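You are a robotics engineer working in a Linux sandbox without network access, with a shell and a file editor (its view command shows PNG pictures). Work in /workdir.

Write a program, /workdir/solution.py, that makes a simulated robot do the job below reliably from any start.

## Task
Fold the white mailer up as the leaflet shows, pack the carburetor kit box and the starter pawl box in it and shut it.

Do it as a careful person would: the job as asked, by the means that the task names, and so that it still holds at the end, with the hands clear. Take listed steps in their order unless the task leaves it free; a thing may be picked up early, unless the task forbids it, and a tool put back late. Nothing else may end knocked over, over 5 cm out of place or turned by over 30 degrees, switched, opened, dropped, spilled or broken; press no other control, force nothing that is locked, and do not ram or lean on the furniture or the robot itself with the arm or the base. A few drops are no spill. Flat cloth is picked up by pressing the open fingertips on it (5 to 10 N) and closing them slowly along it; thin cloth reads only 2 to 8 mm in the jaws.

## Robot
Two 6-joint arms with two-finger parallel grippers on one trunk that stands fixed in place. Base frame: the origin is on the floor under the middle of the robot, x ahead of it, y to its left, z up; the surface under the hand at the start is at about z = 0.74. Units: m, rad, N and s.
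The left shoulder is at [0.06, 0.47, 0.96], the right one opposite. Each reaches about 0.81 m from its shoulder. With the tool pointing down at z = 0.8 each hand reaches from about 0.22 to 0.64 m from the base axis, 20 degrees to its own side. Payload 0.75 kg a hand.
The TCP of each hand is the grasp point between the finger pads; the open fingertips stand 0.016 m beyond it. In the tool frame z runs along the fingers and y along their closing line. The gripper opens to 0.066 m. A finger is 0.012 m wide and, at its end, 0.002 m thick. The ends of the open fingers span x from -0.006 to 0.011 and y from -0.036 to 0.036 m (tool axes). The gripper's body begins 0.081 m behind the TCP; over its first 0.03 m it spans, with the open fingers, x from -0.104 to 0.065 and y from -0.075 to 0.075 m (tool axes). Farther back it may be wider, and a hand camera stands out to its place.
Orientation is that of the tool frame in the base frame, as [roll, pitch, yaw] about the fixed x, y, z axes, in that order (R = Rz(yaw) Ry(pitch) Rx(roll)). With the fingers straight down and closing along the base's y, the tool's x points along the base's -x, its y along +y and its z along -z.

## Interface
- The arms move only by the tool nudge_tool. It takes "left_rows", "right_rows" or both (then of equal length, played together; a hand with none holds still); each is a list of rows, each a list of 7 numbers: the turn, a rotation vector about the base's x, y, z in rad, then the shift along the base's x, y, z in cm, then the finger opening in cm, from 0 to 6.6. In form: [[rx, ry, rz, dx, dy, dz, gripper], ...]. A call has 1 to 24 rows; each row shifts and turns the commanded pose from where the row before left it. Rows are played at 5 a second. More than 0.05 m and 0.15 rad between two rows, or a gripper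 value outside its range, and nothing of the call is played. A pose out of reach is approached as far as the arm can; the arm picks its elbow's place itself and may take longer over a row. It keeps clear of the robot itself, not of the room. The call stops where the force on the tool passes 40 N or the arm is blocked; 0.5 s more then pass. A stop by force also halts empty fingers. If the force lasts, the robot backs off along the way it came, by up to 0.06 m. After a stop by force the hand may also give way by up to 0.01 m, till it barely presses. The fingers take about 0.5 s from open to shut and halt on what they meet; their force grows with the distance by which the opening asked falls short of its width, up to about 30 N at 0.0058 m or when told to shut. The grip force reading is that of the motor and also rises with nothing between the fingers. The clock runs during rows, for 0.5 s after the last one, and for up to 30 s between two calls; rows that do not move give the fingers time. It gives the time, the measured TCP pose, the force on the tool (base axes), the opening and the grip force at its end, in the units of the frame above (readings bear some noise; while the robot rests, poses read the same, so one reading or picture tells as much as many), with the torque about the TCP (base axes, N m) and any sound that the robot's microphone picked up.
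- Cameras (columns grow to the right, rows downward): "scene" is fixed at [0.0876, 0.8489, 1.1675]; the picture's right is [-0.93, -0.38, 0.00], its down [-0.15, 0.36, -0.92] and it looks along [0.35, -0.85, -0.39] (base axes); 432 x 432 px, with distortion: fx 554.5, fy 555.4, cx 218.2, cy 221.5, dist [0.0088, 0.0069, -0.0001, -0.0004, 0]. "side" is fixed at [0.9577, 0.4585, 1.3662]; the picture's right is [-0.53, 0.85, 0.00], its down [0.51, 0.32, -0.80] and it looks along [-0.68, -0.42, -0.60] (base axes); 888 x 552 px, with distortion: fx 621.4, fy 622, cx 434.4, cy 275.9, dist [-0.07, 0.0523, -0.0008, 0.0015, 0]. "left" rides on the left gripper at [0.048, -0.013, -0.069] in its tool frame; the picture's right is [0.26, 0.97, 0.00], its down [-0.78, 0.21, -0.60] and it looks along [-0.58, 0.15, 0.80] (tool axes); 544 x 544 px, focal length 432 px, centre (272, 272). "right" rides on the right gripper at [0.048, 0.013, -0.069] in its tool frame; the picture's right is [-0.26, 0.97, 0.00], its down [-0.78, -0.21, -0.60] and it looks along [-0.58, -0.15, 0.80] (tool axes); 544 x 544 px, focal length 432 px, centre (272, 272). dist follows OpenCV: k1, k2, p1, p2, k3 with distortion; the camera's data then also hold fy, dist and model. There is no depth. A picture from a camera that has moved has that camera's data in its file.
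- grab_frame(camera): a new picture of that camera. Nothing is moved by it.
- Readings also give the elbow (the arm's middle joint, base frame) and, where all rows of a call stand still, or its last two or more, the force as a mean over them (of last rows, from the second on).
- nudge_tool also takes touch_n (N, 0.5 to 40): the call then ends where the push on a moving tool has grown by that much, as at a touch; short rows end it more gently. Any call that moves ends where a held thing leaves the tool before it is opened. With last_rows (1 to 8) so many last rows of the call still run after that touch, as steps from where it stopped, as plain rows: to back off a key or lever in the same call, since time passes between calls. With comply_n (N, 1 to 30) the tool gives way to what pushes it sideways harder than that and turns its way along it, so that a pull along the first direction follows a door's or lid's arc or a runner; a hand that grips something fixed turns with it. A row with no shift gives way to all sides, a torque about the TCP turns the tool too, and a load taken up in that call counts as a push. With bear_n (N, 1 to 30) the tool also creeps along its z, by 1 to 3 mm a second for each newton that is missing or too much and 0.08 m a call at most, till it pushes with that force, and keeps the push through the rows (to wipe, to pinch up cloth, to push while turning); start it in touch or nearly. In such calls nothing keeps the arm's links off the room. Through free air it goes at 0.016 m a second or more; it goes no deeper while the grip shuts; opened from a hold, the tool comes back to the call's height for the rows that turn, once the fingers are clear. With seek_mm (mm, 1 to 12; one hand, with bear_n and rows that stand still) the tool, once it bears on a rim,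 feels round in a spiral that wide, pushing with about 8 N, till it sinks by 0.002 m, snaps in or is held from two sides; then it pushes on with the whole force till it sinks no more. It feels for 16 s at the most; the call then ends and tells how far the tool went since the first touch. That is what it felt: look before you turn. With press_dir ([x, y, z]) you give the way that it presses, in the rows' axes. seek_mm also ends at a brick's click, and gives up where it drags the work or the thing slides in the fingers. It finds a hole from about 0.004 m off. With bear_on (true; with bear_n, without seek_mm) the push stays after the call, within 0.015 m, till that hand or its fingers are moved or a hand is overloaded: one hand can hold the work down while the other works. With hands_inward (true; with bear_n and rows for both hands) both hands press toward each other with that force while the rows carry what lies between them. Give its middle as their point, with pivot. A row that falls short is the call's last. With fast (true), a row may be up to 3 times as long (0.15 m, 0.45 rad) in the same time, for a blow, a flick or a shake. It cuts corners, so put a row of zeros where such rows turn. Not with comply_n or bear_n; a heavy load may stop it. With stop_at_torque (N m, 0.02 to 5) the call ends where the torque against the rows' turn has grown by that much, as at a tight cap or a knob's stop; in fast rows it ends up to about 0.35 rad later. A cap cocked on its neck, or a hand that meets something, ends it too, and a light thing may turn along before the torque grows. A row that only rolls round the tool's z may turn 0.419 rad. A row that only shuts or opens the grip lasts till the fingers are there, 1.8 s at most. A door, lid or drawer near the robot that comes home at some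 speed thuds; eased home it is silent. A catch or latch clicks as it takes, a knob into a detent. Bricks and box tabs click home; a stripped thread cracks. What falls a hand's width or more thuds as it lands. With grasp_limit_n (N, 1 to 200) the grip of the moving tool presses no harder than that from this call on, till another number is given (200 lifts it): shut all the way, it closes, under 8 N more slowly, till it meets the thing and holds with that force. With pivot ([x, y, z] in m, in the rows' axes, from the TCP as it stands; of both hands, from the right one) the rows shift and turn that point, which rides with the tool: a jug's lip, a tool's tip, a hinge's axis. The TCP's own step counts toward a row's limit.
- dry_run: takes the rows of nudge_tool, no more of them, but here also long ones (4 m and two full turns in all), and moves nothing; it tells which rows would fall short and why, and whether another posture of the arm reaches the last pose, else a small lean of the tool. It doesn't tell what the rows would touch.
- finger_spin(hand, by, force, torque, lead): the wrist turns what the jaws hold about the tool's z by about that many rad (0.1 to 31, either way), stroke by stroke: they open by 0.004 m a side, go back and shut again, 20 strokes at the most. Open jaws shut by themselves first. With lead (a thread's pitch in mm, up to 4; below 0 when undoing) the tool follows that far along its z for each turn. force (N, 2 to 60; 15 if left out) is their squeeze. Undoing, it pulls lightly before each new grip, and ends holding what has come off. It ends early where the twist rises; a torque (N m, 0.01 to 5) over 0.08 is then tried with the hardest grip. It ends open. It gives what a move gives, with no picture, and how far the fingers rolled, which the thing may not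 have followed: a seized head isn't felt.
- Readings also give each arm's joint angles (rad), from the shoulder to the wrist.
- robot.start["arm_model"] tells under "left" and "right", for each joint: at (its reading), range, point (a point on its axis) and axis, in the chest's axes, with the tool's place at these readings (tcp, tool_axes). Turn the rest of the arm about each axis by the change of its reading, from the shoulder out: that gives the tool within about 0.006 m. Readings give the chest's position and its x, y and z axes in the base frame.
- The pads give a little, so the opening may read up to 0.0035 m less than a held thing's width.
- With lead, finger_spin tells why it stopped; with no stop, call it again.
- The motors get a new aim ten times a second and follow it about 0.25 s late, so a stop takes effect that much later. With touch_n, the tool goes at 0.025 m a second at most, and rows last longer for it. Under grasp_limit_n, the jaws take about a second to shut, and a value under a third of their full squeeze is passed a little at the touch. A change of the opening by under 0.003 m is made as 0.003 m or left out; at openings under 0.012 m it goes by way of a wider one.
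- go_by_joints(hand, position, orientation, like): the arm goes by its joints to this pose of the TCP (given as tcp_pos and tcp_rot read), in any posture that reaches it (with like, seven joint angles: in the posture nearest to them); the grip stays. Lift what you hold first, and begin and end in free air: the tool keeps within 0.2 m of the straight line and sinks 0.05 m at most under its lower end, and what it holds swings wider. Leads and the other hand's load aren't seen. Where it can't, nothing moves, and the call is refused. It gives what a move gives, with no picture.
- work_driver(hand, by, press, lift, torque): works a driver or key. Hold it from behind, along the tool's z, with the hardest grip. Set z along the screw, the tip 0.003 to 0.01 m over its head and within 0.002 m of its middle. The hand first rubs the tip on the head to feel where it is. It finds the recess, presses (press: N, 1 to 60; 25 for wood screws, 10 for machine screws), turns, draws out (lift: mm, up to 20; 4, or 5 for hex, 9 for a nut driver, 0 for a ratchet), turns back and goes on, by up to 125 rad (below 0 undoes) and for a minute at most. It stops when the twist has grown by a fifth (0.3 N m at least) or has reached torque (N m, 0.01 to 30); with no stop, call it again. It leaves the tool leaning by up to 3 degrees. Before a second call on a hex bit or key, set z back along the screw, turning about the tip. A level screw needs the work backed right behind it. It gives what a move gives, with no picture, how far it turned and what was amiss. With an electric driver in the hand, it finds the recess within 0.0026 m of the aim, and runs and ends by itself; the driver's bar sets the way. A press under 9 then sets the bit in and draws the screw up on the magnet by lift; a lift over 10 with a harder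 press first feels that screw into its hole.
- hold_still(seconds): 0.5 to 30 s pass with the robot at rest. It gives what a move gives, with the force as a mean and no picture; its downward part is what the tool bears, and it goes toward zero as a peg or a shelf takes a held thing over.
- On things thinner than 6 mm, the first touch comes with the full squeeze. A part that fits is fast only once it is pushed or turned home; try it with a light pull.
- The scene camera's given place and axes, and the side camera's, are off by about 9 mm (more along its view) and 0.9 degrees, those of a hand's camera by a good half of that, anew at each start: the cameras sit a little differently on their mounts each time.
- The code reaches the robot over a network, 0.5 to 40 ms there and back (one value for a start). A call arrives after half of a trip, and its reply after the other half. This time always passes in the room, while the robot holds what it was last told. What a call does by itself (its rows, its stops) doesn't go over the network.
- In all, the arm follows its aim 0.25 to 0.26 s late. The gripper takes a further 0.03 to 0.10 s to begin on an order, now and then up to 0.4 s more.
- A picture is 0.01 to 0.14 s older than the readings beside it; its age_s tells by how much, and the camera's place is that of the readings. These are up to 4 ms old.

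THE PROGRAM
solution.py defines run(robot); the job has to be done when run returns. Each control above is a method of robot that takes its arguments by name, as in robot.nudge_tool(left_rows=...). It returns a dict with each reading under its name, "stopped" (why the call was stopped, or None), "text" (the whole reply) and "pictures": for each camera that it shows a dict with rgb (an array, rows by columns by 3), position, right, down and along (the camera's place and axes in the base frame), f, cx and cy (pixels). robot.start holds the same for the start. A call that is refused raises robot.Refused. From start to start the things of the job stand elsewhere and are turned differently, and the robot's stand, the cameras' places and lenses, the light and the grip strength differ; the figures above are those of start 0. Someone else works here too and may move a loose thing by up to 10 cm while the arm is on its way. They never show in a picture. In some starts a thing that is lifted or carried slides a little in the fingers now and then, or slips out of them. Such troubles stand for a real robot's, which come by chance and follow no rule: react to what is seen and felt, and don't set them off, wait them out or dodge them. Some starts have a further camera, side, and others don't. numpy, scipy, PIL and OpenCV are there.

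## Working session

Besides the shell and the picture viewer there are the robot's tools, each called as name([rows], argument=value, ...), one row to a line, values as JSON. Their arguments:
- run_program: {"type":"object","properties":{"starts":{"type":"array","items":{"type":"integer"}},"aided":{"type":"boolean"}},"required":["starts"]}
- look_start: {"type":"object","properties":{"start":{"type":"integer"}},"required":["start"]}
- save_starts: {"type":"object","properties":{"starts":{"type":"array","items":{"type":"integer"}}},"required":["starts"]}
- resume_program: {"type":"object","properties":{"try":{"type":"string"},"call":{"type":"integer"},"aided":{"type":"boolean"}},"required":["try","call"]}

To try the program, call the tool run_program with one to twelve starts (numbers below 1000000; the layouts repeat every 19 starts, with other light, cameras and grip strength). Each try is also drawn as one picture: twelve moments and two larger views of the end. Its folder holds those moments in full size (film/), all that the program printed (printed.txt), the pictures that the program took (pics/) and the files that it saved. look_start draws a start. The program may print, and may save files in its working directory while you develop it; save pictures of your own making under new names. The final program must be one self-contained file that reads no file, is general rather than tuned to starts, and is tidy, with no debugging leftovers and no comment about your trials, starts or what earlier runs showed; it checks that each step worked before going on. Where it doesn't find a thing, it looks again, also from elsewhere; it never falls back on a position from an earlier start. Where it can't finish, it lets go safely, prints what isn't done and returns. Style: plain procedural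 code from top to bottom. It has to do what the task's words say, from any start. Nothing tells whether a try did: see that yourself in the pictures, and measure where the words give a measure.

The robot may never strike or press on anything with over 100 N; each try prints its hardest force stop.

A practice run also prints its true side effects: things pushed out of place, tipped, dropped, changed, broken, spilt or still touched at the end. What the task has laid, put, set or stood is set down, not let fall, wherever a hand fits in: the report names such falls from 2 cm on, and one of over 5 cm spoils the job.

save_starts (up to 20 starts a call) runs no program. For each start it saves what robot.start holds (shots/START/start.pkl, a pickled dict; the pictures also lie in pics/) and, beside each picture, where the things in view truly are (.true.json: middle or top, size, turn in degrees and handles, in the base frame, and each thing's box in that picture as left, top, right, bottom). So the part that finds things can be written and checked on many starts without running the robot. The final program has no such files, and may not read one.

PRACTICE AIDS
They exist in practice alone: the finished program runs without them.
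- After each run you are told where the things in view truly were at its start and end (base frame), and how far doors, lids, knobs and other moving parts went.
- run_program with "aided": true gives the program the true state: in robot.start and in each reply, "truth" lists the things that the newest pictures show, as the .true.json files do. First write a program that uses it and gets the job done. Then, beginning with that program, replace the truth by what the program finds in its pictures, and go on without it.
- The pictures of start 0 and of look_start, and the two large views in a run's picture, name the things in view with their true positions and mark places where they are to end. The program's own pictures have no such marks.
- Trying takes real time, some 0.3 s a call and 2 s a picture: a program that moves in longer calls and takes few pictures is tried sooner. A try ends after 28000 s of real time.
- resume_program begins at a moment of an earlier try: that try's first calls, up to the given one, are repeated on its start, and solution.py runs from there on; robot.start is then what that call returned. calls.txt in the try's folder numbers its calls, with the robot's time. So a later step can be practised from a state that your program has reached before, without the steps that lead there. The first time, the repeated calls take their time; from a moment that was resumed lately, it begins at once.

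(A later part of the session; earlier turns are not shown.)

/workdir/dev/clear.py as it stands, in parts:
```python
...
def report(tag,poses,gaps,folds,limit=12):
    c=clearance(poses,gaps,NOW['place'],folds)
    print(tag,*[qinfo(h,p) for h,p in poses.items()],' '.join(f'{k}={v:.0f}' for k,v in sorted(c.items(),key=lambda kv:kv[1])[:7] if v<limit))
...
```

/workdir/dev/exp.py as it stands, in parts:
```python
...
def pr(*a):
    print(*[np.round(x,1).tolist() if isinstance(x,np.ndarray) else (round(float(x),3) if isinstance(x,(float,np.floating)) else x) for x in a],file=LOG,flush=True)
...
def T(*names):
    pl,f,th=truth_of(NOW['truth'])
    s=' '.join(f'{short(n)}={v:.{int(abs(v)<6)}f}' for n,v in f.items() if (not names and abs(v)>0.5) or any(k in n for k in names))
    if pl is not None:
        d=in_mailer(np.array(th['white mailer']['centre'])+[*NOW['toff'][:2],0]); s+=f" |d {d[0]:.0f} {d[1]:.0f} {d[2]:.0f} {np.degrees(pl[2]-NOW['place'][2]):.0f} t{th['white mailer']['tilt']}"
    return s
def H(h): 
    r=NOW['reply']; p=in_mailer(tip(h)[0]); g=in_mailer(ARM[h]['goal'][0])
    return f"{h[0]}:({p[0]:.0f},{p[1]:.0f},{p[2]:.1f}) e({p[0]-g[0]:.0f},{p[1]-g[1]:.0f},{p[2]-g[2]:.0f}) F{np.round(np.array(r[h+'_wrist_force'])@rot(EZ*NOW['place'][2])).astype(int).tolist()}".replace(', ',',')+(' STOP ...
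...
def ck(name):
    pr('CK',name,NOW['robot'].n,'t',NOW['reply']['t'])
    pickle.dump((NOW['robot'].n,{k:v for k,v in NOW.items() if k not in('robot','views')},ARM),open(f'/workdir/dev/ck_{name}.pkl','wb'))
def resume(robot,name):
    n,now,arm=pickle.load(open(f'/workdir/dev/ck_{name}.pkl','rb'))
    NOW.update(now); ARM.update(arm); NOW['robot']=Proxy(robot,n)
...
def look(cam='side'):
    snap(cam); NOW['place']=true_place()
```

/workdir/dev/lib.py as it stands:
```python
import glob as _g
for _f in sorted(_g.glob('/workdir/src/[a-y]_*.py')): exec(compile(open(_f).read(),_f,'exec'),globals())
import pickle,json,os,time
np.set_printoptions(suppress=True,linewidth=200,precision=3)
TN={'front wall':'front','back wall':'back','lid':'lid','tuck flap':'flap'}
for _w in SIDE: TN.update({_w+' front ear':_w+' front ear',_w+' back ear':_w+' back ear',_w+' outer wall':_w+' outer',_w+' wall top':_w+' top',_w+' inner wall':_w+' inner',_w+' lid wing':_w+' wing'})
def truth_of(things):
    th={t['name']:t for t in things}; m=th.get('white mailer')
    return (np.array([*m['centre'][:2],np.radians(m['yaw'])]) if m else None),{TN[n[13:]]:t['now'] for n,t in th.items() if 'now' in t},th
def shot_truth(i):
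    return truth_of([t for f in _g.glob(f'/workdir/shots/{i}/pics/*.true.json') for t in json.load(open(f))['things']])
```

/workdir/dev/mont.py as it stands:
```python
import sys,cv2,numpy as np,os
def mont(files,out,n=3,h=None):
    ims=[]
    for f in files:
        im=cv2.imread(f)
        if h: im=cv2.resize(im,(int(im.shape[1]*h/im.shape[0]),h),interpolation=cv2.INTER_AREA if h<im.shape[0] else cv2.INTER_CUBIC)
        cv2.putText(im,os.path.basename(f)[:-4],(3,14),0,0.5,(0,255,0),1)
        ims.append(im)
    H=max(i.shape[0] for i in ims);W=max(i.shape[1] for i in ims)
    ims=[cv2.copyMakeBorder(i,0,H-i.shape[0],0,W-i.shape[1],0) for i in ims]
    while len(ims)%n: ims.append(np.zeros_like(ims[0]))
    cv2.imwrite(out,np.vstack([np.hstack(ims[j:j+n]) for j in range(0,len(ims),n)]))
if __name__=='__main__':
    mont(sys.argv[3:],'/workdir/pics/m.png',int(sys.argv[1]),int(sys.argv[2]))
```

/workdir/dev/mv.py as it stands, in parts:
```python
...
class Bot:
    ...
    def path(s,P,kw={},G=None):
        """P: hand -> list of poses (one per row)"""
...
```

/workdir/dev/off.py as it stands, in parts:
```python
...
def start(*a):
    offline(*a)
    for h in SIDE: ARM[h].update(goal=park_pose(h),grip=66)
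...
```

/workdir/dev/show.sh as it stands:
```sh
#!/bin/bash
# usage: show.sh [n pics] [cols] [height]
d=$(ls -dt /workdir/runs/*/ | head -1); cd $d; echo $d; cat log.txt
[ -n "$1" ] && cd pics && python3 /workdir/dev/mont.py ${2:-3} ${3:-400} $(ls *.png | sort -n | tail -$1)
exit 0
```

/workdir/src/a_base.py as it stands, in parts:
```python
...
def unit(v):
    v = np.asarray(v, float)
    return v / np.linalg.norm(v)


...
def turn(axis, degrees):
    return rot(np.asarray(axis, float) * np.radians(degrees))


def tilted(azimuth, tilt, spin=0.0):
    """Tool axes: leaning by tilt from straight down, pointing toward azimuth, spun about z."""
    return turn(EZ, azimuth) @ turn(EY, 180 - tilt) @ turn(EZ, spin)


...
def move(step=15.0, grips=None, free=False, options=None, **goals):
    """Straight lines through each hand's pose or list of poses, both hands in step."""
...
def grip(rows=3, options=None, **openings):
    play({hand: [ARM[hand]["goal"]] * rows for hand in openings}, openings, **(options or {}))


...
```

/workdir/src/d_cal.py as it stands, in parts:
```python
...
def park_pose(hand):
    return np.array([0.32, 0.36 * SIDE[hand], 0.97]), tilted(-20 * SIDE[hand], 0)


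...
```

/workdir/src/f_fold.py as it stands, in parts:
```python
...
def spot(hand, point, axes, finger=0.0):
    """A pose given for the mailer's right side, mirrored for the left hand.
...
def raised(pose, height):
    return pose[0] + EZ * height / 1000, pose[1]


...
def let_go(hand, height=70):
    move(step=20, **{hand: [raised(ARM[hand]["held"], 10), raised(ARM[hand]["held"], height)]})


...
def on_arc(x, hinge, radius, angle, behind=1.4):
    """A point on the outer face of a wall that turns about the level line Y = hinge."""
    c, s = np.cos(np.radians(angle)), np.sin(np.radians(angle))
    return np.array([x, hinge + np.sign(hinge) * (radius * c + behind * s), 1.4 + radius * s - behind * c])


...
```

```bash
cd /workdir; cat src/c_see.py src/d_cal.py; cat dev/clear.py dev/off.py dev/d2.py; ls start0/pics shots/15 shots/15/pics
```

```text
# ---------------------------------------------------------------- cameras

def camera_as_read(picture):
    axes = np.c_[picture["right"], picture["down"], picture["along"]]
    return np.array(picture["position"], float), Rotation.from_matrix(axes).as_matrix()


def project(points, camera, picture):
    local = (points - camera[0]) @ camera[1]
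    depth = np.maximum(local[..., 2], 1e-3)
    x, y = local[..., 0] / depth, local[..., 1] / depth
    if "dist" in picture:
        k1, k2, p1, p2, k3 = picture["dist"]
        r = np.minimum(x * x + y * y, 1.2)
        m = 1 + k1 * r + k2 * r * r + k3 * r ** 3
        x, y = x * m + 2 * p1 * x * y + p2 * (r + 2 * x * x), y * m + p1 * (r + 2 * y * y) + 2 * p2 * x * y
    return np.stack([x * picture["f"] + picture["cx"] - 0.5,
                     y * picture.get("fy", picture["f"]) + picture["cy"] - 0.5], -1)


def sample(image, uv):
    return map_coordinates(image, [uv[..., 1], uv[..., 0]], order=1, mode="nearest")


def inside(uv, picture, margin=3):
    height, width = picture["rgb"].shape[:2]
    return (uv.min(-1) > margin) & (uv[..., 0] < width - 1 - margin) & (uv[..., 1] < height - 1 - margin)


def nominal_mount(hand):
    """The hand camera's pose in the fingertip frame, as designed."""
    s = SIDE[hand]
    axes = np.c_[[0.256 * s, 0.9666, 0], [-0.7757, 0.2056 * s, -0.5967], [-0.5768, 0.1528 * s, 0.8024]]
    return np.array([0.0478, -0.0127 * s, -0.0692]) - TIP, Rotation.from_matrix(axes).as_matrix()


def hand_camera(hand, q, cal=None):
    cal = ARM[hand]["cal"] if cal is None else cal
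    p, R = tip_from_joints(hand, q, cal)
    place, axes = ARM[hand]["mount"]
    return p + R @ place, R @ rot(cal[12:15]) @ axes


def snap(name):
    """A new picture; a hand's picture carries the joint readings and the finger opening."""
    picture = dict(NOW["robot"].grab_frame(camera=name)["pictures"][name], name=name)
    if name in SIDE:
        picture.update(joints=joints(name), gap=gap(name))
    return picture


def camera_of(picture):
    if picture["name"] in SIDE:
        return hand_camera(picture["name"], picture["joints"])
    return NOW.get(picture["name"]) or camera_as_read(picture)


def strongest_steps(image, uv, normals, reach, skip=None):
    """Along each normal, where the image falls most steeply, and by how much."""
    s = np.arange(-reach - 2, reach + 2.1, 0.5)
    spots = uv[:, None] + normals[:, None] * s[None, :, None]
    values = sample(image, spots)
    fall, s = values[:, :-4] - values[:, 4:], s[2:-2]
    if skip is not None:
        fall[sample(skip, spots)[:, 2:-2] > 0] = 0
    best = np.argmax(fall * (1 - 0.3 * np.abs(s) / (reach + 2)), 1)
    top = fall[np.arange(len(best)), best]
    weight = np.maximum(fall - 0.6 * top[:, None], 0) * (np.abs(np.arange(len(s)) - best[:, None]) < 5)
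    return uv + normals * ((weight * s).sum(1) / (weight.sum(1) + 1e-9))[:, None], top


def finger_edges(picture, mount):
    """Pixels on the fingers' outlines near their ends, with outward normals."""
    corners = np.array([[8.5, 2.3, 0], [16.6, 19.8, -40], [8.5, 0, 0], [-1.3, 0, 0], [-15.7, 4.1, -40]])
    points, normals = [], []
    for s in (-1, 1):
        ends = (corners + [-TIP[0] * 1000, picture["gap"] / 2, 0]) * [1, s, 1] / 1000
        for a, b, sign, count in ((0, 1, 1, 12), (2, 3, -1, 6), (3, 4, -1, 12)):
            uv = project(ends[a] + (ends[b] - ends[a]) * np.linspace(0.1, 0.8, count)[:, None], mount, picture)
            along = unit(uv[-1] - uv[0])
            points.append(uv)
            normals.append(np.tile(np.array([along[1], -along[0]]) * s * sign, (count, 1)))
    return np.vstack(points), np.vstack(normals)


def fit_mount(hand, pictures):
    """Where the camera sits on the hand, from the open fingers' outlines in its pictures."""
    place, axes = nominal_mount(hand)
    picture = pictures[0]
    red = np.percentile([p["rgb"][..., 0] for p in pictures], 75, axis=0)
    dark = -cv2.GaussianBlur(np.minimum(red, 130).astype(np.float32), (0, 0), 0.8)
    x = np.zeros(6)

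    def mount(x):
        return place + x[:3] * 0.004, rot(x[3:] * 0.007) @ axes

    for reach in (70, 50, 30, 15, 8, 4, 3):
        uv, normals = finger_edges(picture, mount(x))
        found, fall = strongest_steps(dark, uv, normals, reach)
        good = (fall > 12) & inside(uv, picture)
        x = least_squares(lambda x: np.r_[((finger_edges(picture, mount(x))[0] - found) * normals).sum(1)[good]
                                          / max(reach / 6, 0.5), x], x, loss="soft_l1").x
    ARM[hand]["mount"] = mount(x)


def finger_mask(picture):
    """Where the picture's own fingers may be."""
    mask = np.zeros(picture["rgb"].shape[:2], np.uint8)
    if picture["name"] in SIDE:
        body = np.array([[-6.5, -1, 1.5], [6.5, -1, 1.5], [-6.5, 4, 1.5], [6.5, 4, 1.5], [-24, 2, -50], [18, 2, -50],
                         [-24, 26, -50], [18, 26, -50], [-33, 2, -75], [20, 2, -62], [-33, 36, -75], [20, 36, -62]])
        for s in (-1, 1):
            uv = project((body + [0, picture["gap"] / 2, 0]) * [1, s, 1] / 1000, ARM[picture["name"]]["mount"], picture)
            cv2.fillConvexPoly(mask, cv2.convexHull(np.clip(uv, -5000, 5000).astype(np.int32)), 1)
    return mask


def from_above(picture, camera, xs, ys, height):
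    """The picture laid on a level plane (rows along ys, columns along xs), and where it is valid."""
    gx, gy = np.meshgrid(xs, ys)
    points = np.dstack([gx, gy, np.full_like(gx, height)])
    uv = project(points, camera, picture).astype(np.float32)
    rgb = cv2.remap(cv2.GaussianBlur(picture["rgb"], (0, 0), 0.8), uv[..., 0], uv[..., 1], cv2.INTER_LINEAR)
    hidden = cv2.remap(finger_mask(picture), uv[..., 0], uv[..., 1], cv2.INTER_NEAREST)
    ahead = (points - camera[0]) @ camera[1][:, 2] > 0.02
    return rgb.astype(np.float32), inside(uv, picture) & ahead & (hidden == 0)


# ---------------------------------------------------------------- the flat blank

def search_blank(picture, camera, near=None):
    """The flat blank's place (x, y, yaw) whose rim best parts pale card from brown wood."""
    cell = 0.004
    xs, ys = np.arange(-0.15, 0.9, cell), np.arange(-0.7, 0.7, cell)
    rgb, valid = from_above(picture, camera, xs, ys, TABLE + CARD)
    valid &= rgb[..., 0] > 45
    pale = np.log((rgb[..., 2] + 6) / (rgb[..., 0] + 6))
    weight = cv2.GaussianBlur(valid.astype(np.float32), (0, 0), 1.5)
    pale = cv2.GaussianBlur(pale * valid, (0, 0), 1.5) / (weight + 1e-3)
    slope = np.dstack([cv2.Sobel(pale, -1, 1, 0), cv2.Sobel(pale, -1, 0, 1)]) / 8
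    slope *= ((weight > 0.8) / np.maximum(np.linalg.norm(slope, axis=2), 0.05))[..., None]
    half, best = 75, (-1.0, None)
    yaws = np.arange(-180, 180, 3.0) if near is None else np.degrees(near[2]) + np.arange(-21, 22, 3.0)
    gx, gy = np.meshgrid(xs[half:-half], ys[half:-half])
    allowed = gx > 0.12 if near is None else np.hypot(gx - near[0], gy - near[1]) < 0.13
    for yaw in yaws:
        R = turn(EZ, yaw)
        spots = np.round((RIM @ R.T)[:, :2] / cell).astype(int) + half
        pattern = np.zeros((2 * half + 1, 2 * half + 1, 2), np.float32)
        pattern[spots[:, 1], spots[:, 0]] = -(RIM_OUT @ R.T)[:, :2]
        score = cv2.matchTemplate(slope.astype(np.float32), pattern, cv2.TM_CCORR) * allowed / len(RIM)
        k = np.unravel_index(score.argmax(), score.shape)
        if score[k] > best[0]:
            best = (float(score[k]), np.array([gx[k], gy[k], np.radians(yaw)]))
    return best


def fit_camera_to_blank(picture, camera, place, reaches=(30, 20, 12, 8, 5, 4, 3)):
    """The camera's pose in the blank's frame, its covariance and the count of rim points that fit."""
    R, t = panel_frames(place, {})["floor"]
    start = (R.T @ (camera[0] - t), R.T @ camera[1])
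    rgb = picture["rgb"].astype(np.float32)
    blue = cv2.GaussianBlur(np.log(rgb[..., 2] + 8), (0, 0), 0.8)
    skip = finger_mask(picture) | cv2.dilate((cv2.blur(rgb[..., 0], (3, 3)) < 40).astype(np.uint8), np.ones((5, 5)))
    x = np.zeros(6)

    def moved(x):
        return start[0] + x[:3], rot(x[3:]) @ start[1]

    for reach in reaches:
        uv = project(RIM, moved(x), picture)
        along = project(RIM + np.cross(EZ, RIM_OUT) * 1e-3, moved(x), picture) - uv
        normals = -np.c_[along[:, 1], -along[:, 0]] / (np.linalg.norm(along, axis=1)[:, None] + 1e-9)
        facing = ((moved(x)[0] - RIM) * RIM_OUT).sum(1) > 0
        rim = RIM - np.outer(facing, EZ) * CARD * 0.3
        found, fall = strongest_steps(blue, uv, normals, reach, skip)
        seen = inside(uv, picture) & (sample(skip, uv) == 0)
        good = seen & (fall > 0.15)
        if good.sum() < 25:
            return None
        scale = max(reach / 6, 0.5) * np.where(facing[good], 3.0, 1.0)
        fit = least_squares(lambda x: np.r_[((project(rim[good], moved(x), picture) - found[good])
                                             * normals[good]).sum(1) / scale, x[:3] / 0.02, x[3:] / 0.08],
                            x, loss="cauchy", x_scale=[0.01] * 3 + [0.03] * 3)
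        x = fit.x
    fitting = int((np.abs(fit.fun[:-6]) < 2.5).sum())
    if fitting < 0.6 * seen.sum():
        return None
    return moved(x), np.linalg.inv(fit.jac.T @ fit.jac) * 4, fitting


def fit_arms(views, place):
    """Both arms' calibration and the blank's place, from pictures with known poses over the blank."""
    spread = np.array([0.02] * 3 + [0.07] * 3 + [0.005] * 3 + [0.001] * 3 + [0.005] * 3)
    weights = [np.linalg.inv(np.linalg.cholesky(cov + np.diag([4e-4 ** 2] * 3 + [1.5e-3 ** 2] * 3)))
               for _, _, cov in views]

    def unpack(x):
        both = np.r_[np.zeros(6), x[30:33] * 0.005, np.zeros(6)]
        return ({"left": x[:15] * spread + both, "right": x[15:30] * spread + both},
                place + x[33:] * [0.05, 0.05, 0.2])

    def errors(x):
        cals, where = unpack(x)
        R, t = rot(EZ * where[2]), np.array([where[0], where[1], TABLE + CARD / 2])
        out = [x]
        for (picture, seen, _), weight in zip(views, weights):
            p, axes = hand_camera(picture["name"], picture["joints"], cals[picture["name"]])
            out.append(weight @ np.r_[R.T @ (p - t) - seen[0], rotvec(R.T @ axes @ seen[1].T)])
        return np.concatenate(out)

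    x = least_squares(errors, np.zeros(36), max_nfev=8).x
    fit = least_squares(errors, x, loss="soft_l1", f_scale=2.0, max_nfev=25)
    cals, NOW["place"] = unpack(fit.x)
    for hand in SIDE:
        ARM[hand]["cal"] = cals[hand]
        ARM[hand]["goal"] = tip_from_joints(hand, ARM[hand]["aim"])
    return np.linalg.norm(fit.fun[36:].reshape(-1, 6), axis=1)


# ---------------------------------------------------------------- first look and calibration

def park_pose(hand):
    return np.array([0.32, 0.36 * SIDE[hand], 0.97]), tilted(-20 * SIDE[hand], 0)


def heading(hand, point):
    d = point - shoulder(hand)
    return np.degrees(np.arctan2(d[1], d[0]))


def view_pose(hand, target, axes, distance):
    """The fingertip pose with these axes whose camera looks at target from that distance."""
    place, camera_axes = ARM[hand]["mount"]
    return target - axes @ camera_axes[:, 2] * distance - axes @ place, axes


def hand_points(pose, opening=OPEN):
    """Corners of the fingers and the gripper's body."""
    half = opening / 2
    corners = [[x, s * (half + y), z] for s in (-1, 1)
               for x, y, z in ((-5, 2, 0), (5, 2, 0), (-30, 30, -68), (18, 30, -68))]
    corners += [[x, s * y, z] for s in (-1, 1)
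                for x, y, z in ((-30, 75, -97), (62, 40, -97), (20, 75, -97), (-108, 25, -97), (-108, 25, -150))]
    return pose[0] + np.array(corners) / 1000 @ pose[1].T


def roomy(hand, pose):
    """In reach, and clear of the robot's own platform and of the leaflet."""
    points = hand_points(pose)
    rise = np.maximum(points[:, 2] - TABLE, 0)
    return (reachable(hand, pose) and np.all((points[:, 0] > 0.185) | (points[:, 2] > 0.87))
            and np.all(points[:, 0] < 0.56 + 0.3 * rise))


def calibrate():
    """Find the flat blank, and learn from pictures of it where the hands truly are."""
    for hand in SIDE:
        ARM[hand]["mount"] = nominal_mount(hand)
    fly(grips={hand: OPEN for hand in SIDE}, **{hand: park_pose(hand) for hand in SIDE})
    fixed = [snap(name) for name in ("scene", "side") if name in NOW["robot"].start["pictures"]]
    score, NOW["place"] = max((search_blank(p, camera_of(p)) for p in fixed), key=lambda found: found[0])
    views = []
    for hand, s in SIDE.items():
        pictures = []
        for veer, tilt, spin, distance in ((0, 0, 0, 0.36), (-25, 25, 90, 0.33), (25, 42, 130, 0.3), (20, 30, 60, 0.24),
                                           (0, 10, -45, 0.24), (25, 25, -90, 0.33), (-25, 42, -130, 0.3),
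                                           (0, 30, -110, 0.22)):
            for back in (0, 0.04, 0.08, 0.12):
                target = at(0, 45, 0) + [0, s * back, 0]
                pose = view_pose(hand, target, tilted(heading(hand, target) + veer * s, tilt, spin * s), distance)
                if roomy(hand, pose):
                    fly(**{hand: pose})
                    pictures.append(snap(hand))
                    break
        fly(**{hand: park_pose(hand)})
        fit_mount(hand, pictures)
        for picture in pictures:
            camera = camera_of(picture)
            place = search_blank(picture, camera, NOW["place"])[1]
            fit = fit_camera_to_blank(picture, camera, place)
            if fit:
                views.append((picture, fit[0], fit[1]))
    NOW["views"] = views
    return fit_arms(views, NOW["place"])
from lib import *
from scipy.spatial import ConvexHull
import itertools
def box(x,y,z): return np.array(list(itertools.product(x,y,z)),float)
def parts(hand,gap):
    P={}
    for s in(-1,1):
        f=[[x,s*(gap/2+y),z] for z,xs,ys in((0,(-5,5),(0,2.3)),(-50,(-24,18),(5,25)),(-62,(-30,26),(6,28)),(-92,(-23,18),(7,28))) for x in xs for y in ys]
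        P['f+' if s>0 else 'f-']=np.array(f,float)
    c=-13*SIDE[hand]
    P.update(rail=box((-24,26),(-77,77),(-90,-117)),cam=box((20,63),(c-12,c+12),(-87,-109)),block=box((-115,-40),(-35,35),(-110,-155)),motor=box((-42,20),(-38,38),(-117,-230)))
    return P
_c={}
def hulls(hand,gap):
    k=(hand,round(gap))
    if k not in _c:
        out={}
        for n,v in parts(hand,gap).items():
            h=ConvexHull(v); pts=[a+(b-a)*t for s in h.simplices for a,b in itertools.combinations(v[s],2) for t in np.linspace(0,1,9)]
            out[n]=(np.unique(np.round(h.equations,5),axis=0),np.unique(np.round(pts,1),axis=0))
        _c[k]=out
    return _c[k]
PP={}
for n,(_,_,_,poly) in PANELS.items():
    poly=np.array(poly,np.float32); lo,hi=poly.min(0),poly.max(0)
    g=[(x,y) for x in np.arange(lo[0],hi[0],5) for y in np.arange(lo[1],hi[1],5) if cv2.pointPolygonTest(poly,(float(x),float(y)),False)>0]
    g+=[a+(b-a)*t for a,b in zip(poly,np.roll(poly,-1,0)) for t in np.linspace(0,1,int(np.linalg.norm(b-a)/3)+2)]
    PP[n]=np.c_[np.array(g),np.zeros(len(g))]/1000
def sd(pts,pose,eq): 
    l=(pts-pose[0])@pose[1]*1000; return (l@eq[:,:3].T+eq[:,3]).max(1).min()
def clearance(poses,gaps,place=None,folds=None,skip=()):
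    out={}
    def put(k,v): out[k]=min(out.get(k,1e9),v)
    W={h:{n:poses[h][0]+p/1000@poses[h][1].T for n,(e,p) in hulls(h,gaps[h]).items()} for h in poses}
    for h in poses:
        for n,p in W[h].items():
            if n[0]!='f': put(f'{h[0]}.{n}/table',(p[:,2].min()-TABLE)*1000)
            put(f'{h[0]}.{n}/platform',np.maximum(p[:,0]-0.17,p[:,2]-0.825).min()*1000)
    if len(poses)==2:
        for a,b in(('left','right'),('right','left')):
            for n,(e,_) in hulls(a,gaps[a]).items():
                for m,p in W[b].items(): put(f'l.{n}/r.{m}' if a=='left' else f'l.{m}/r.{n}',sd(p,poses[a],e))
    if folds is not None:
        for name,(R,t) in panel_frames(place,folds).items():
            pts=PP[name]@R.T+t
            for h in poses:
                for n,(e,_) in hulls(h,gaps[h]).items():
                    if n[0]=='f' and pts[:,2].max()<TABLE+0.003: continue
                    put(f'{h[0]}.{n}/{name}',sd(pts,poses[h],e)-1.4)
    return out
def qinfo(h,pose):
    q=joints_for_tip(h,pose); return f"{h[0]}q[{q[2]:.1f} {q[3]:.1f} {q[4]:.1f} {q[5]:.1f}]"
def report(tag,poses,gaps,folds,limit=12):
    c=clearance(poses,gaps,NOW['place'],folds)
    print(tag,*[qinfo(h,p) for h,p in poses.items()],' '.join(f'{k}={v:.0f}' for k,v in sorted(c.items(),key=lambda kv:kv[1])[:7] if v<limit))
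def offline(x=0.36,y=0,yaw=-90):
    for h in SIDE: ARM[h]=dict(cal=np.zeros(15),mount=nominal_mount(h))
    NOW['place']=np.array([x,y,np.radians(yaw)])
from clear import *
import lib
F={}; SKIP=[]
def fplay(paths,grips=None,free=False,**o):
    worst={}; qs={h:[] for h in paths}; n=len(next(iter(paths.values())))
    for i in range(n):
        for h in paths:
            if grips and h in grips: ARM[h]['grip']=float(np.broadcast_to(grips[h],n)[i])
            ARM[h]['goal']=paths[h][i]; qs[h].append(joints_for_tip(h,paths[h][i]))
        if i%2 and i<n-1: continue
        for k,v in clearance({h:ARM[h]['goal'] if not ARM[h].get('pr') else ARM[h]['held'] for h in SIDE},{h:ARM[h]['grip'] for h in SIDE},NOW['place'],F).items():
            if not(k[2]=='f' and any(s in k for s in SKIP)): worst[k]=min(worst.get(k,1e9),v)
    s=' '.join(f'{k}={v:.0f}' for k,v in sorted(worst.items(),key=lambda kv:kv[1])[:6] if v<LIM[0])
    for h,q in qs.items():
        q=np.array(q)
        if q[:,2].min()<0.55 or abs(q[:,3]).max()>2.3 or q[:,4].min()<0.28 or q[:,4].max()>2 or abs(q[:,5]).max()>2.8: s+=f' {h}Q {q[:,2].min():.2f} {abs(q[:,3]).max():.1f} {q[:,4].min():.2f}-{q[:,4].max():.1f} {abs(q[:,5]).max():.1f}'
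    import inspect
    if s: print('  ',[f'{f.function}:{f.lineno}' for f in inspect.stack()[1:5] if f.function not in('move','fly','<module>')][:2],s)
    return True
LIM=[10]
lib.play=fplay; lib.tip=lambda h:(ARM[h]['goal'][0]+EZ*0.0025,ARM[h]['goal'][1]); lib.trace=lambda *a:None; lib.pressed=lambda h,p,f:p; lib.settle=lambda *a,**k:None
def start(*a):
    offline(*a)
    for h in SIDE: ARM[h].update(goal=park_pose(h),grip=66)
def step(name,folds,skip,f,*a,**k):
    print(name); F.update(folds); SKIP[:]=skip; f(*a,**k)
from off import *
lib.gap=lambda h:0
start(0.31)
step('hold',{},[],hold_floor,'left',20)
step('back',{},['ear','back'],start_wall,1)
for b in(30,58):
  report(b,dict(left=ARM['left']['held'],right=spot("right", on_arc(73, 51.5, 56, b), tilted(180,55,90),-33)),dict(left=66,right=66),{'back':b,'right back ear':30})
step('go',{'back':39,'right back ear':20},[],let_go,'left')
step('hold',{},[],hold_floor,'left',-30)
step('sweep',{},['ear','back'],sweep_wall,1,109)
for b in(39,60,90,109):
  report(b,dict(left=ARM['left']['held'],right=spot("right", on_arc(70, 51.5, 55, b,4), tilted(180,66,0))),dict(left=66,right=0),{'back':b,'right back ear':30})
step('go',{'back':90},[],let_go,'left')
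step('hold',{},[],hold_floor,'left',8)
step('front',{},['ear','front'],start_wall,-1)
for b in(30,58):
  report(b,dict(left=ARM['left']['held'],right=spot("right", on_arc(73, -51.5, 56, b), tilted(212,55,90),-33)),dict(left=66,right=66),dict(F,front=b))
step('sweep',{'front':39,'right front ear':20},['ear','front'],sweep_wall,-1,109)
for b in(39,60,90,109):
  report(b,dict(left=ARM['left']['held'],right=spot("right", on_arc(70, -51.5, 55, b,4), tilted(195,66,0))),dict(left=66,right=0),dict(F,front=b))
step('ear',{'front':88},['right front ear'],fold_ear,'right',-1)
step('ear',{'right front ear':80},['right back ear'],fold_ear,'right',1)
step('pry',{'right back ear':80},['inner'],pry,'right',(231.5,-18),90,143,70,4.5)
shots/15:
pics
start.pkl

shots/15/pics:
000_left.json
000_left.png
000_left.true.json
000_right.json
000_right.png
000_right.true.json
000_scene.json
000_scene.png
000_scene.true.json
000_side.json
000_side.png
000_side.true.json

start0/pics:
000_left.json
000_left.png
000_right.json
000_right.png
000_scene.json
000_scene.png
000_side.json
000_side.png
```

View /workdir/start0/pics/000_side.png

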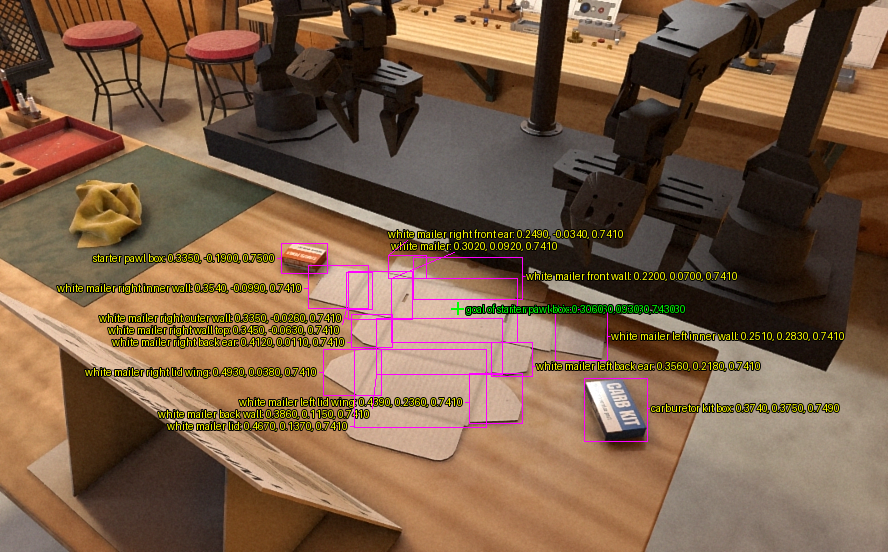

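View /workdir/start0/pics/000_scene.png

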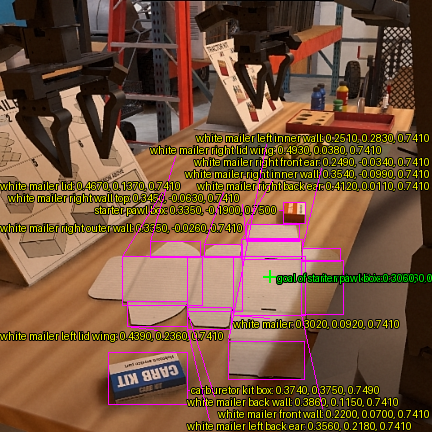

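```bash
cd /workdir; cat >> src/f_fold.py <<'EOF'


def on_wall(end, angle, slant, bite=0.0, x=62.0, radius=48.0, opening=0.0, press=0.0):
    """Jaws round the front (end -1) or back wall (1), the outer finger on it.

    slant turns the tool in the wall's plane from the side to the top; bite leans it out of that plane.
    """
    a, g, b = np.radians([angle, slant, bite])
    up, inward = np.array([0, end * np.cos(a), np.sin(a)]), np.array([0, -end * np.sin(a), np.cos(a)])
    back = EX * np.cos(g) + up * np.sin(g)
    z, y = -back * np.cos(b) - inward * np.sin(b), inward * np.cos(b) - back * np.sin(b)
    point = np.array([x, 51.5 * end, 1.4 - press]) + up * radius - inward * 1.4
    return spot("right", point, np.c_[np.cross(y, z), y, z], -max(opening, 2.8) / 2)
EOF
cat > dev/d2.py <<'EOF'
from off import *
start(0.33,0)
L=spot('left',(15,-10,4),turn(EX,8)@tilted(180,0,-90))
for a,g,b,op in((6,0,35,66),(20,8,30,66),(35,16,22,66),(50,24,14,66),(65,30,7,66),(80,32,0,66),(90,32,0,66),(90,32,0,0)):
    report(('back',a),dict(left=L,right=on_wall(1,a,g,b,x=70,radius=52,opening=op)),dict(left=66,right=op),{'back':a,'right back ear':0})
for a in(110,125,135,140):
  for g in (32,45):
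    report(('back',a,g),dict(right=on_wall(1,a,g,x=70,radius=52)),dict(right=2.8),{'back':a},8)
L=spot('left',(15,10,4),turn(EX,-8)@tilted(180,0,90))
for a,g,b,op in((6,15,35,66),(20,28,30,66),(35,42,22,66),(50,55,14,66),(65,65,7,66),(80,70,0,66),(90,70,0,66),(90,70,0,0)):
    report(('front',a),dict(left=L,right=on_wall(-1,a,g,b,x=70,radius=52,opening=op)),dict(left=66,right=op),{'front':a})
for a in(110,125,135,145):
  for g in (70,90):
    report(('front',a,g),dict(right=on_wall(-1,a,g,x=70,radius=45)),dict(right=2.8),{'front':a},8)
EOF
cd dev; python3 d2.py
```

```text
('back', 6) lq[1.3 -0.2 0.9 -1.9] rq[1.7 1.7 0.7 -0.9] r.f-/back=-3 r.f-/right back ear=-2 r.f-/lid=7 r.f-/right wing=8
('back', 20) lq[1.3 -0.2 0.9 -1.9] rq[1.8 1.8 0.8 -1.3] r.f-/back=-4 r.f-/right back ear=-4 r.f-/right wing=3 r.f-/lid=6
('back', 35) lq[1.3 -0.2 0.9 -1.9] rq[1.8 1.8 0.9 -1.6] r.f-/right back ear=-7 r.f-/back=-5 r.f-/right wing=-4 r.f-/lid=3
('back', 50) lq[1.3 -0.2 0.9 -1.9] rq[1.8 1.7 0.9 -1.8] r.f-/right wing=-11 r.f-/right back ear=-8 r.f-/back=-3 r.f-/lid=1 r.rail/right wing=6
('back', 65) lq[1.3 -0.2 0.9 -1.9] rq[1.9 1.6 0.9 -2.0] r.f-/right wing=-4 r.f-/right back ear=-2 r.f-/back=-1 r.rail/right wing=-1 r.f-/lid=-0 l.rail/r.f+=8 r.block/right wing=8
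('back', 80) lq[1.3 -0.2 0.9 -1.9] rq[1.9 1.6 0.9 -2.3] r.rail/right wing=-3 r.f-/back=-0 r.f-/right back ear=1 r.f-/lid=1 r.f-/right wing=2 r.block/right wing=6
('back', 90) lq[1.3 -0.2 0.9 -1.9] rq[2.0 1.8 0.8 -2.6] r.rail/right wing=-3 r.f-/back=-0 r.f-/right back ear=1 r.f-/lid=1 r.f-/right wing=2 r.block/right wing=6 l.cam/lid=9
('back', 90) lq[1.3 -0.2 0.9 -1.9] rq[1.9 1.7 0.8 -2.5] r.rail/right wing=-3 r.f+/back=-1 r.f-/back=-1 r.f+/right back ear=-0 r.f-/right back ear=-0 r.f+/lid=0 r.f-/lid=0
('back', 110, 32) rq[2.1 2.2 0.7 3.1] r.rail/right wing=-3 r.f+/back=-0 r.f-/back=-0 r.f+/right back ear=1 r.f-/right back ear=1 r.f+/lid=1 r.f-/lid=1
('back', 110, 45) rq[2.1 2.2 0.4 -3.0] r.rail/right wing=-15 r.block/flap=-3 r.f-/back=0 r.f+/back=0 r.f+/right back ear=1 r.f-/right back ear=1 r.f+/lid=1
('back', 125, 32) rq[2.2 2.6 0.9 2.6] r.rail/right wing=-3 r.f-/back=-0 r.f+/back=-0 r.f-/right back ear=1 r.f+/right back ear=1 r.f-/lid=1 r.f+/lid=1
('back', 125, 45) rq[2.2 2.9 0.6 2.5] r.rail/right wing=-15 r.block/flap=-3 r.f-/back=0 r.f+/back=0 r.f+/right back ear=1 r.f-/right back ear=1 r.f-/lid=1
('back', 135, 32) rq[2.3 2.8 1.0 2.4] r.rail/right wing=-3 r.f+/back=-0 r.f-/back=-0 r.f+/right back ear=1 r.f-/right back ear=1 r.f+/lid=1 r.f-/lid=1
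('back', 135, 45) rq[2.3 -3.1 0.8 2.2] r.rail/right wing=-15 r.block/flap=-3 r.f-/back=0 r.f+/back=0 r.f+/right back ear=1 r.f-/right back ear=1 r.f+/lid=1
('back', 140, 32) rq[2.3 2.8 1.1 2.2] r.rail/table=-8 r.rail/right wing=-3 r.rail/right top=-1 r.rail/right outer=-0 r.f+/back=-0 r.f-/back=-0 r.f-/right back ear=1
('back', 140, 45) rq[2.3 -3.1 0.9 2.1] r.rail/right wing=-15 r.block/flap=-3 r.f-/back=0 r.f+/back=0 r.f+/right back ear=1 r.f-/right back ear=1 r.f-/lid=1
('front', 6) lq[1.0 0.1 1.2 0.9] rq[2.3 2.7 0.7 -1.3] r.f-/front=-3 r.f-/right front ear=-2 r.rail/platform=4 r.cam/platform=4
('front', 20) lq[1.0 0.1 1.2 0.9] rq[2.3 2.8 0.6 -1.0] r.rail/platform=-10 r.f-/front=-4 r.f-/right front ear=-4 r.f-/platform=10
('front', 35) lq[1.0 0.1 1.2 0.9] rq[2.3 3.0 0.5 -0.9] r.rail/platform=-10 r.f-/right front ear=-6 r.f-/front=-6 r.f-/platform=7
('front', 50) lq[1.0 0.1 1.2 0.9] rq[2.2 -2.9 0.2 -1.0] r.f-/right front ear=-4 r.f-/front=-4 r.rail/platform=6
('front', 65) lq[1.0 0.1 1.2 0.9] rq[2.1 -0.2 0.2 2.7] r.f-/front=-1 r.f-/right front ear=-1 l.rail/r.f+=5
('front', 80) lq[1.0 0.1 1.2 0.9] rq[2.0 0.1 0.4 2.4] r.f-/front=0 r.f-/right front ear=1 l.rail/r.f+=4
('front', 90) lq[1.0 0.1 1.2 0.9] rq[1.9 0.4 0.6 2.2] r.f-/front=0 r.f-/right front ear=1 l.rail/r.f+=4
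('front', 90) lq[1.0 0.1 1.2 0.9] rq[1.9 0.4 0.5 2.2] r.f+/front=-1 r.f-/front=-1 r.f-/right front ear=-0 r.f+/right front ear=-0
('front', 110, 70) rq[1.7 0.6 0.9 2.0] r.f+/front=-0 r.f-/front=-0 r.f+/right front ear=1 r.f-/right front ear=1
('front', 110, 90) rq[1.4 0.3 1.3 2.4] r.f+/front=-0 r.f-/front=-0 r.f+/right front ear=2 r.f-/right front ear=2
('front', 125, 70) rq[1.5 0.7 1.2 2.0] r.f-/front=-0 r.f+/front=-0 r.f+/right front ear=1 r.f-/right front ear=1
('front', 125, 90) rq[1.1 0.4 1.5 2.3] r.f-/front=-0 r.f+/front=-0 r.f+/right front ear=2 r.f-/right front ear=2
('front', 135, 70) rq[1.3 0.8 1.4 2.1] r.f+/front=-0 r.f-/front=-0 r.f+/right front ear=1 r.f-/right front ear=1
('front', 135, 90) rq[0.9 0.5 1.7 2.3] r.f+/front=-0 r.f-/front=-0 r.f+/right front ear=2 r.f-/right front ear=2
('front', 145, 70) rq[1.2 0.8 1.6 2.1] r.f+/front=-0 r.f-/front=-0 r.f+/right front ear=1 r.f-/right front ear=1 r.rail/right back ear=3 r.rail/table=8
('front', 145, 90) rq[0.7 0.6 2.0 2.3] r.f+/front=-0 r.f-/front=-0 r.f-/right front ear=2 r.f+/right front ear=2
```

```bash
cd /workdir; cat > solution.py <<'EOF'
import sys
sys.path.insert(0,'/workdir/dev')
from exp import *
def run(robot):
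    resume(robot,'h1')
    end=-1
    def s(tag,h='right'): pr(tag,H(h),round(gap(h),1),T('front'))
    pry("right", (131.5, 72 * end), 90 * end, 46.5, 33, 6.5)
    axes = tilted(190, 55, 90)
    def under(out, angle):
        point = on_arc(73, 51.5 * end, 56, angle) - unit(axes[:, 2] * [1, 1, 0]) * out
        return spot("right", point, axes, -OPEN / 2)
    fly(right=raised(under(75, 3), 45))
    move(free=True, step=10, right=under(75, 3))
    move(step=6, right=[under(12, 3), under(0, 6)]); s('under')
    move(step=6, right=[under(0, a) for a in (18,30,44,58,72,85)]); s('up')
    move(step=8, right=[under(0, a) for a in (72,58,44,30)]); s('down')
    move(step=10,right=[under(75,30),raised(under(75,30),60)])
    let_go('left'); fly(left=park_pose('left')); look(); s('free')
    ck('f1')
    th=truth_of(NOW['truth'])[1]['front']
    def W(a,r=42,op=0,press=0): return on_wall(-1,a,90,x=35,radius=r,opening=op,press=press)
    th=max(th,45)
    fly(grips={'right':40},right=W(th,100))
    move(free=True,step=8,right=W(th,42)); grip(right=0); s('pinched')
    for over in (90,110,130,145):
        move(step=4,right=[W(a,press=4) for a in np.linspace(th,over,5)]); s(('over',over))
        th=over-40
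        move(step=4,right=[W(a,press=2) for a in np.linspace(over,th,3)]); s('back')
        grip(right=60); look(); s('open')
        th=truth_of(NOW['truth'])[1]['front']
        move(step=4,right=W(th)); grip(right=0)
EOF
```

```text
(no output)
```

resume_program(try="025_start15", call=24, aided=true)

```text
start 15: the program ran to its end; ended at 115 s after 47 calls; force stops 0; side effects: none; picture: runs/027_start15/film.png
truly, at the start (base frame, m): white mailer middle [0.347, -0.027, 0.741], turned -86.0 degrees; carburetor kit box middle [0.329, 0.338, 0.749], turned 42.0 degrees; white mailer inside top [0.351, -0.026, 0.743], turned -86.0 degrees; starter pawl box middle [0.292, -0.367, 0.75], turned -39.0 degrees; white mailer right wall top middle [0.358, -0.187, 0.741], turned to -0.0 degrees (shut 90.0, open 0.0); white mailer right outer wall middle [0.356, -0.149, 0.741], turned to -0.0 degrees (shut 90.0, open 0.0); white mailer right inner wall middle [0.361, -0.224, 0.741], turned to -0.0 degrees (shut 90.0, open 0.0); white mailer right back ear middle [0.439, -0.128, 0.741], turned to 0.0 degrees (shut 90.0, open 0.0); white mailer right front ear middle [0.27, -0.14, 0.741], turned to -0.0 degrees (shut 90.0, open 0.0); white mailer right lid wing middle [0.523, -0.117, 0.741], turned to 0.0 degrees (shut 90.0, open 0.0); white mailer left wall top middle [0.335, 0.134, 0.741], turned to -0.0 degrees (shut 90.0, open 0.0); white mailer left inner wall middle [0.333, 0.171, 0.741], turned to -0.0 degrees (shut 90.0, open 0.0); white mailer left outer wall middle [0.338, 0.096, 0.741], turned to -0.0 degrees (shut 90.0, open 0.0); white mailer back wall middle [0.433, -0.02, 0.741], turned to -0.0 degrees (shut 90.0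, open 0.0); white mailer left front ear middle [0.255, 0.075, 0.741], turned to -0.0 degrees (shut 90.0, open 0.0); white mailer front wall middle [0.261, -0.033, 0.741], turned to 0.0 degrees (shut 90.0, open 0.0)
truly, at the end (base frame, m): white mailer middle [0.326, -0.003, 0.742], turned -89.0 degrees; carburetor kit box middle [0.329, 0.338, 0.749], turned 42.0 degrees; white mailer inside top [0.33, -0.003, 0.743], turned -89.0 degrees; starter pawl box middle [0.292, -0.367, 0.75], turned -39.0 degrees; white mailer front wall middle [0.245, -0.005, 0.76], turned to 32.3 degrees (shut 90.0, open 0.0); white mailer right front ear middle [0.253, -0.111, 0.766], turned to 19.5 degrees (shut 90.0, open 0.0); white mailer left front ear middle [0.243, 0.102, 0.759], turned to 0.0 degrees (shut 90.0, open 0.0); white mailer right outer wall middle [0.329, -0.126, 0.742], turned to 0.0 degrees (shut 90.0, open 0.0); white mailer back wall middle [0.412, -0.001, 0.742], turned to -0.0 degrees (shut 90.0, open 0.0); white mailer left outer wall middle [0.322, 0.12, 0.742], turned to 0.0 degrees (shut 90.0, open 0.0); white mailer right wall top middle [0.33, -0.164, 0.742], turned to -0.0 degrees (shut 90.0, open 0.0); white mailer right back ear middle [0.413, -0.109, 0.742], turned to 0.0 degrees (shut 90.0, open 0.0); white mailer left wall top middle [0.321, 0.158, 0.742], turned to -0.0 degrees (shut 90.0, open 0.0); white mailer right inner wall middle [0.331, -0.201, 0.742], turned to -0.0 degrees (shut 90.0, open 0.0); white mailer left back ear middle [0.407, 0.107, 0.742], turned to 0.0 degrees (shut 90.0, open 0.0); white mailer left inner wall middle [0.32, 0.195, 0.742], turned to -0.0 degrees (shut 90.0, open 0.0)
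truly, parts that move: white mailer right wall top turns from 90 (shut) to 0 (open) degrees: -0 at the start, -0 to -0 on the way, -0 at the end; white mailer right outer wall turns from 90 (shut) to 0 (open) degrees: -0 at the start, -0 to -0 on the way, 0 at the end; white mailer right inner wall turns from 90 (shut) to 0 (open) degrees: -0 at the start, -0 to -0 on the way, -0 at the end; white mailer right back ear turns from 90 (shut) to 0 (open) degrees: 0 at the start, 0 to 0 on the way, 0 at the end; white mailer right front ear turns from 90 (shut) to 0 (open) degrees: -0 at the start, -0 to 42.8 on the way, 19.5 at the end; white mailer right lid wing turns from 90 (shut) to 0 (open) degrees: 0 at the start, 0 to 0 on the way, 0 at the end; white mailer left wall top turns from 90 (shut) to 0 (open) degrees: -0 at the start, -0 to -0 on the way, -0 at the end; white mailer left inner wall turns from 90 (shut) to 0 (open) degrees: -0 at the start, -0 to -0 on the way, -0 at the end
```

```bash
cd /workdir; dev/show.sh 4 2 400
```

```text
/workdir/runs/027_start15/
  ('in', 11) r:(100,-69,5.7) e(12,3,1) F[19,-6,18]  |d -1 -1 1 0 t0
  up r:(87,-70,38.4) e(8,2,-0) F[9,-1,0] RFE=43 |d -1 -1 1 0 t0
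under r:(62,-106,29.7) e(7,5,-3) F[10,-2,-4] 65.9 RFE=35 front=8 LFE=0.0 |d -1 -1 1 0 t0
up r:(58,-66,77.1) e(4,-5,-7) F[7,-7,-1] 65.9 RFE=34 front=89 LFE=0.0 |d -1 -1 1 0 t0
down r:(54,-103,54.7) e(0,1,-1) F[1,0,3] 65.9 RFE=34 front=54 LFE=0.0 |d -1 -1 1 0 t0
free r:(129,-86,117.7) e(-2,4,2) F[0,-1,-2] 65.9 RFE=20 front=43 LFE=0.0 |d 0 0 2 0 t0
CK f1 43 t 78.3
STOPPED stopped in row 9 (right hand): the arm was blocked (arm near the robot's body); the commanded pose i
pinched r:(97,-132,76.8) e(-1,0,2) F[-2,-1,1] 0.0 RFE=20 front=43 LFE=0.0 |d 0 0 2 0 t0
('over', 90) r:(97,-129,77.4) e(0,0,0) F[0,2,2] 0.0 RFE=20 front=43 LFE=0.0 |d 0 0 2 0 t0
back r:(83,-116,72.9) e(0,0,0) F[2,0,-3] 0.0 RFE=20 front=43 LFE=0.0 |d 0 0 2 0 t0
open r:(80,-116,75.8) e(-3,1,3) F[1,1,-4] 59.7 RFE=20 front=43 LFE=0.0 |d 0 0 2 0 t0
('over', 110) r:(75,-112,80.8) e(0,0,0) F[2,1,-1] 0.0 RFE=20 front=43 LFE=0.0 |d 0 0 2 0 t0
back r:(55,-91,81.8) e(0,0,0) F[5,-2,2] 0.0 RFE=20 front=43 LFE=0.0 |d 0 0 2 0 t0
open r:(51,-92,84.0) e(-4,-1,2) F[3,-2,2] 59.7 RFE=20 front=43 LFE=0.0 |d 0 0 2 0 t0
('over', 130) r:(45,-89,85.3) e(0,0,0) F[3,-1,2] 0.0 RFE=20 front=43 LFE=0.0 |d 0 0 2 0 t0
back r:(32,-57,43.7) e(-3,-6,2) F[-7,4,-3] 0.0 front=43 RFE=20 LFE=0.0 |d 0 0 2 0 t0
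open r:(32,-57,43.9) e(-3,-6,3) F[-7,4,-3] 59.7 front=43 RFE=20 LFE=0.0 |d 0 0 2 0 t0
('over', 145) r:(31,-71,44.6) e(0,0,0) F[-4,2,5] 0.0 front=32 RFE=20 LFE=0.0 |d -0 -2 2 0 t0
back r:(33,-60,38.9) e(0,0,0) F[6,-3,1] 0.0 front=32 RFE=20 LFE=0.0 |d -0 -2 2 0 t0
open r:(33,-58,39.8) e(-1,0,1) F[2,-1,-1] 59.7 front=32 RFE=20 LFE=0.0 |d 0 0 2 0 t0
```

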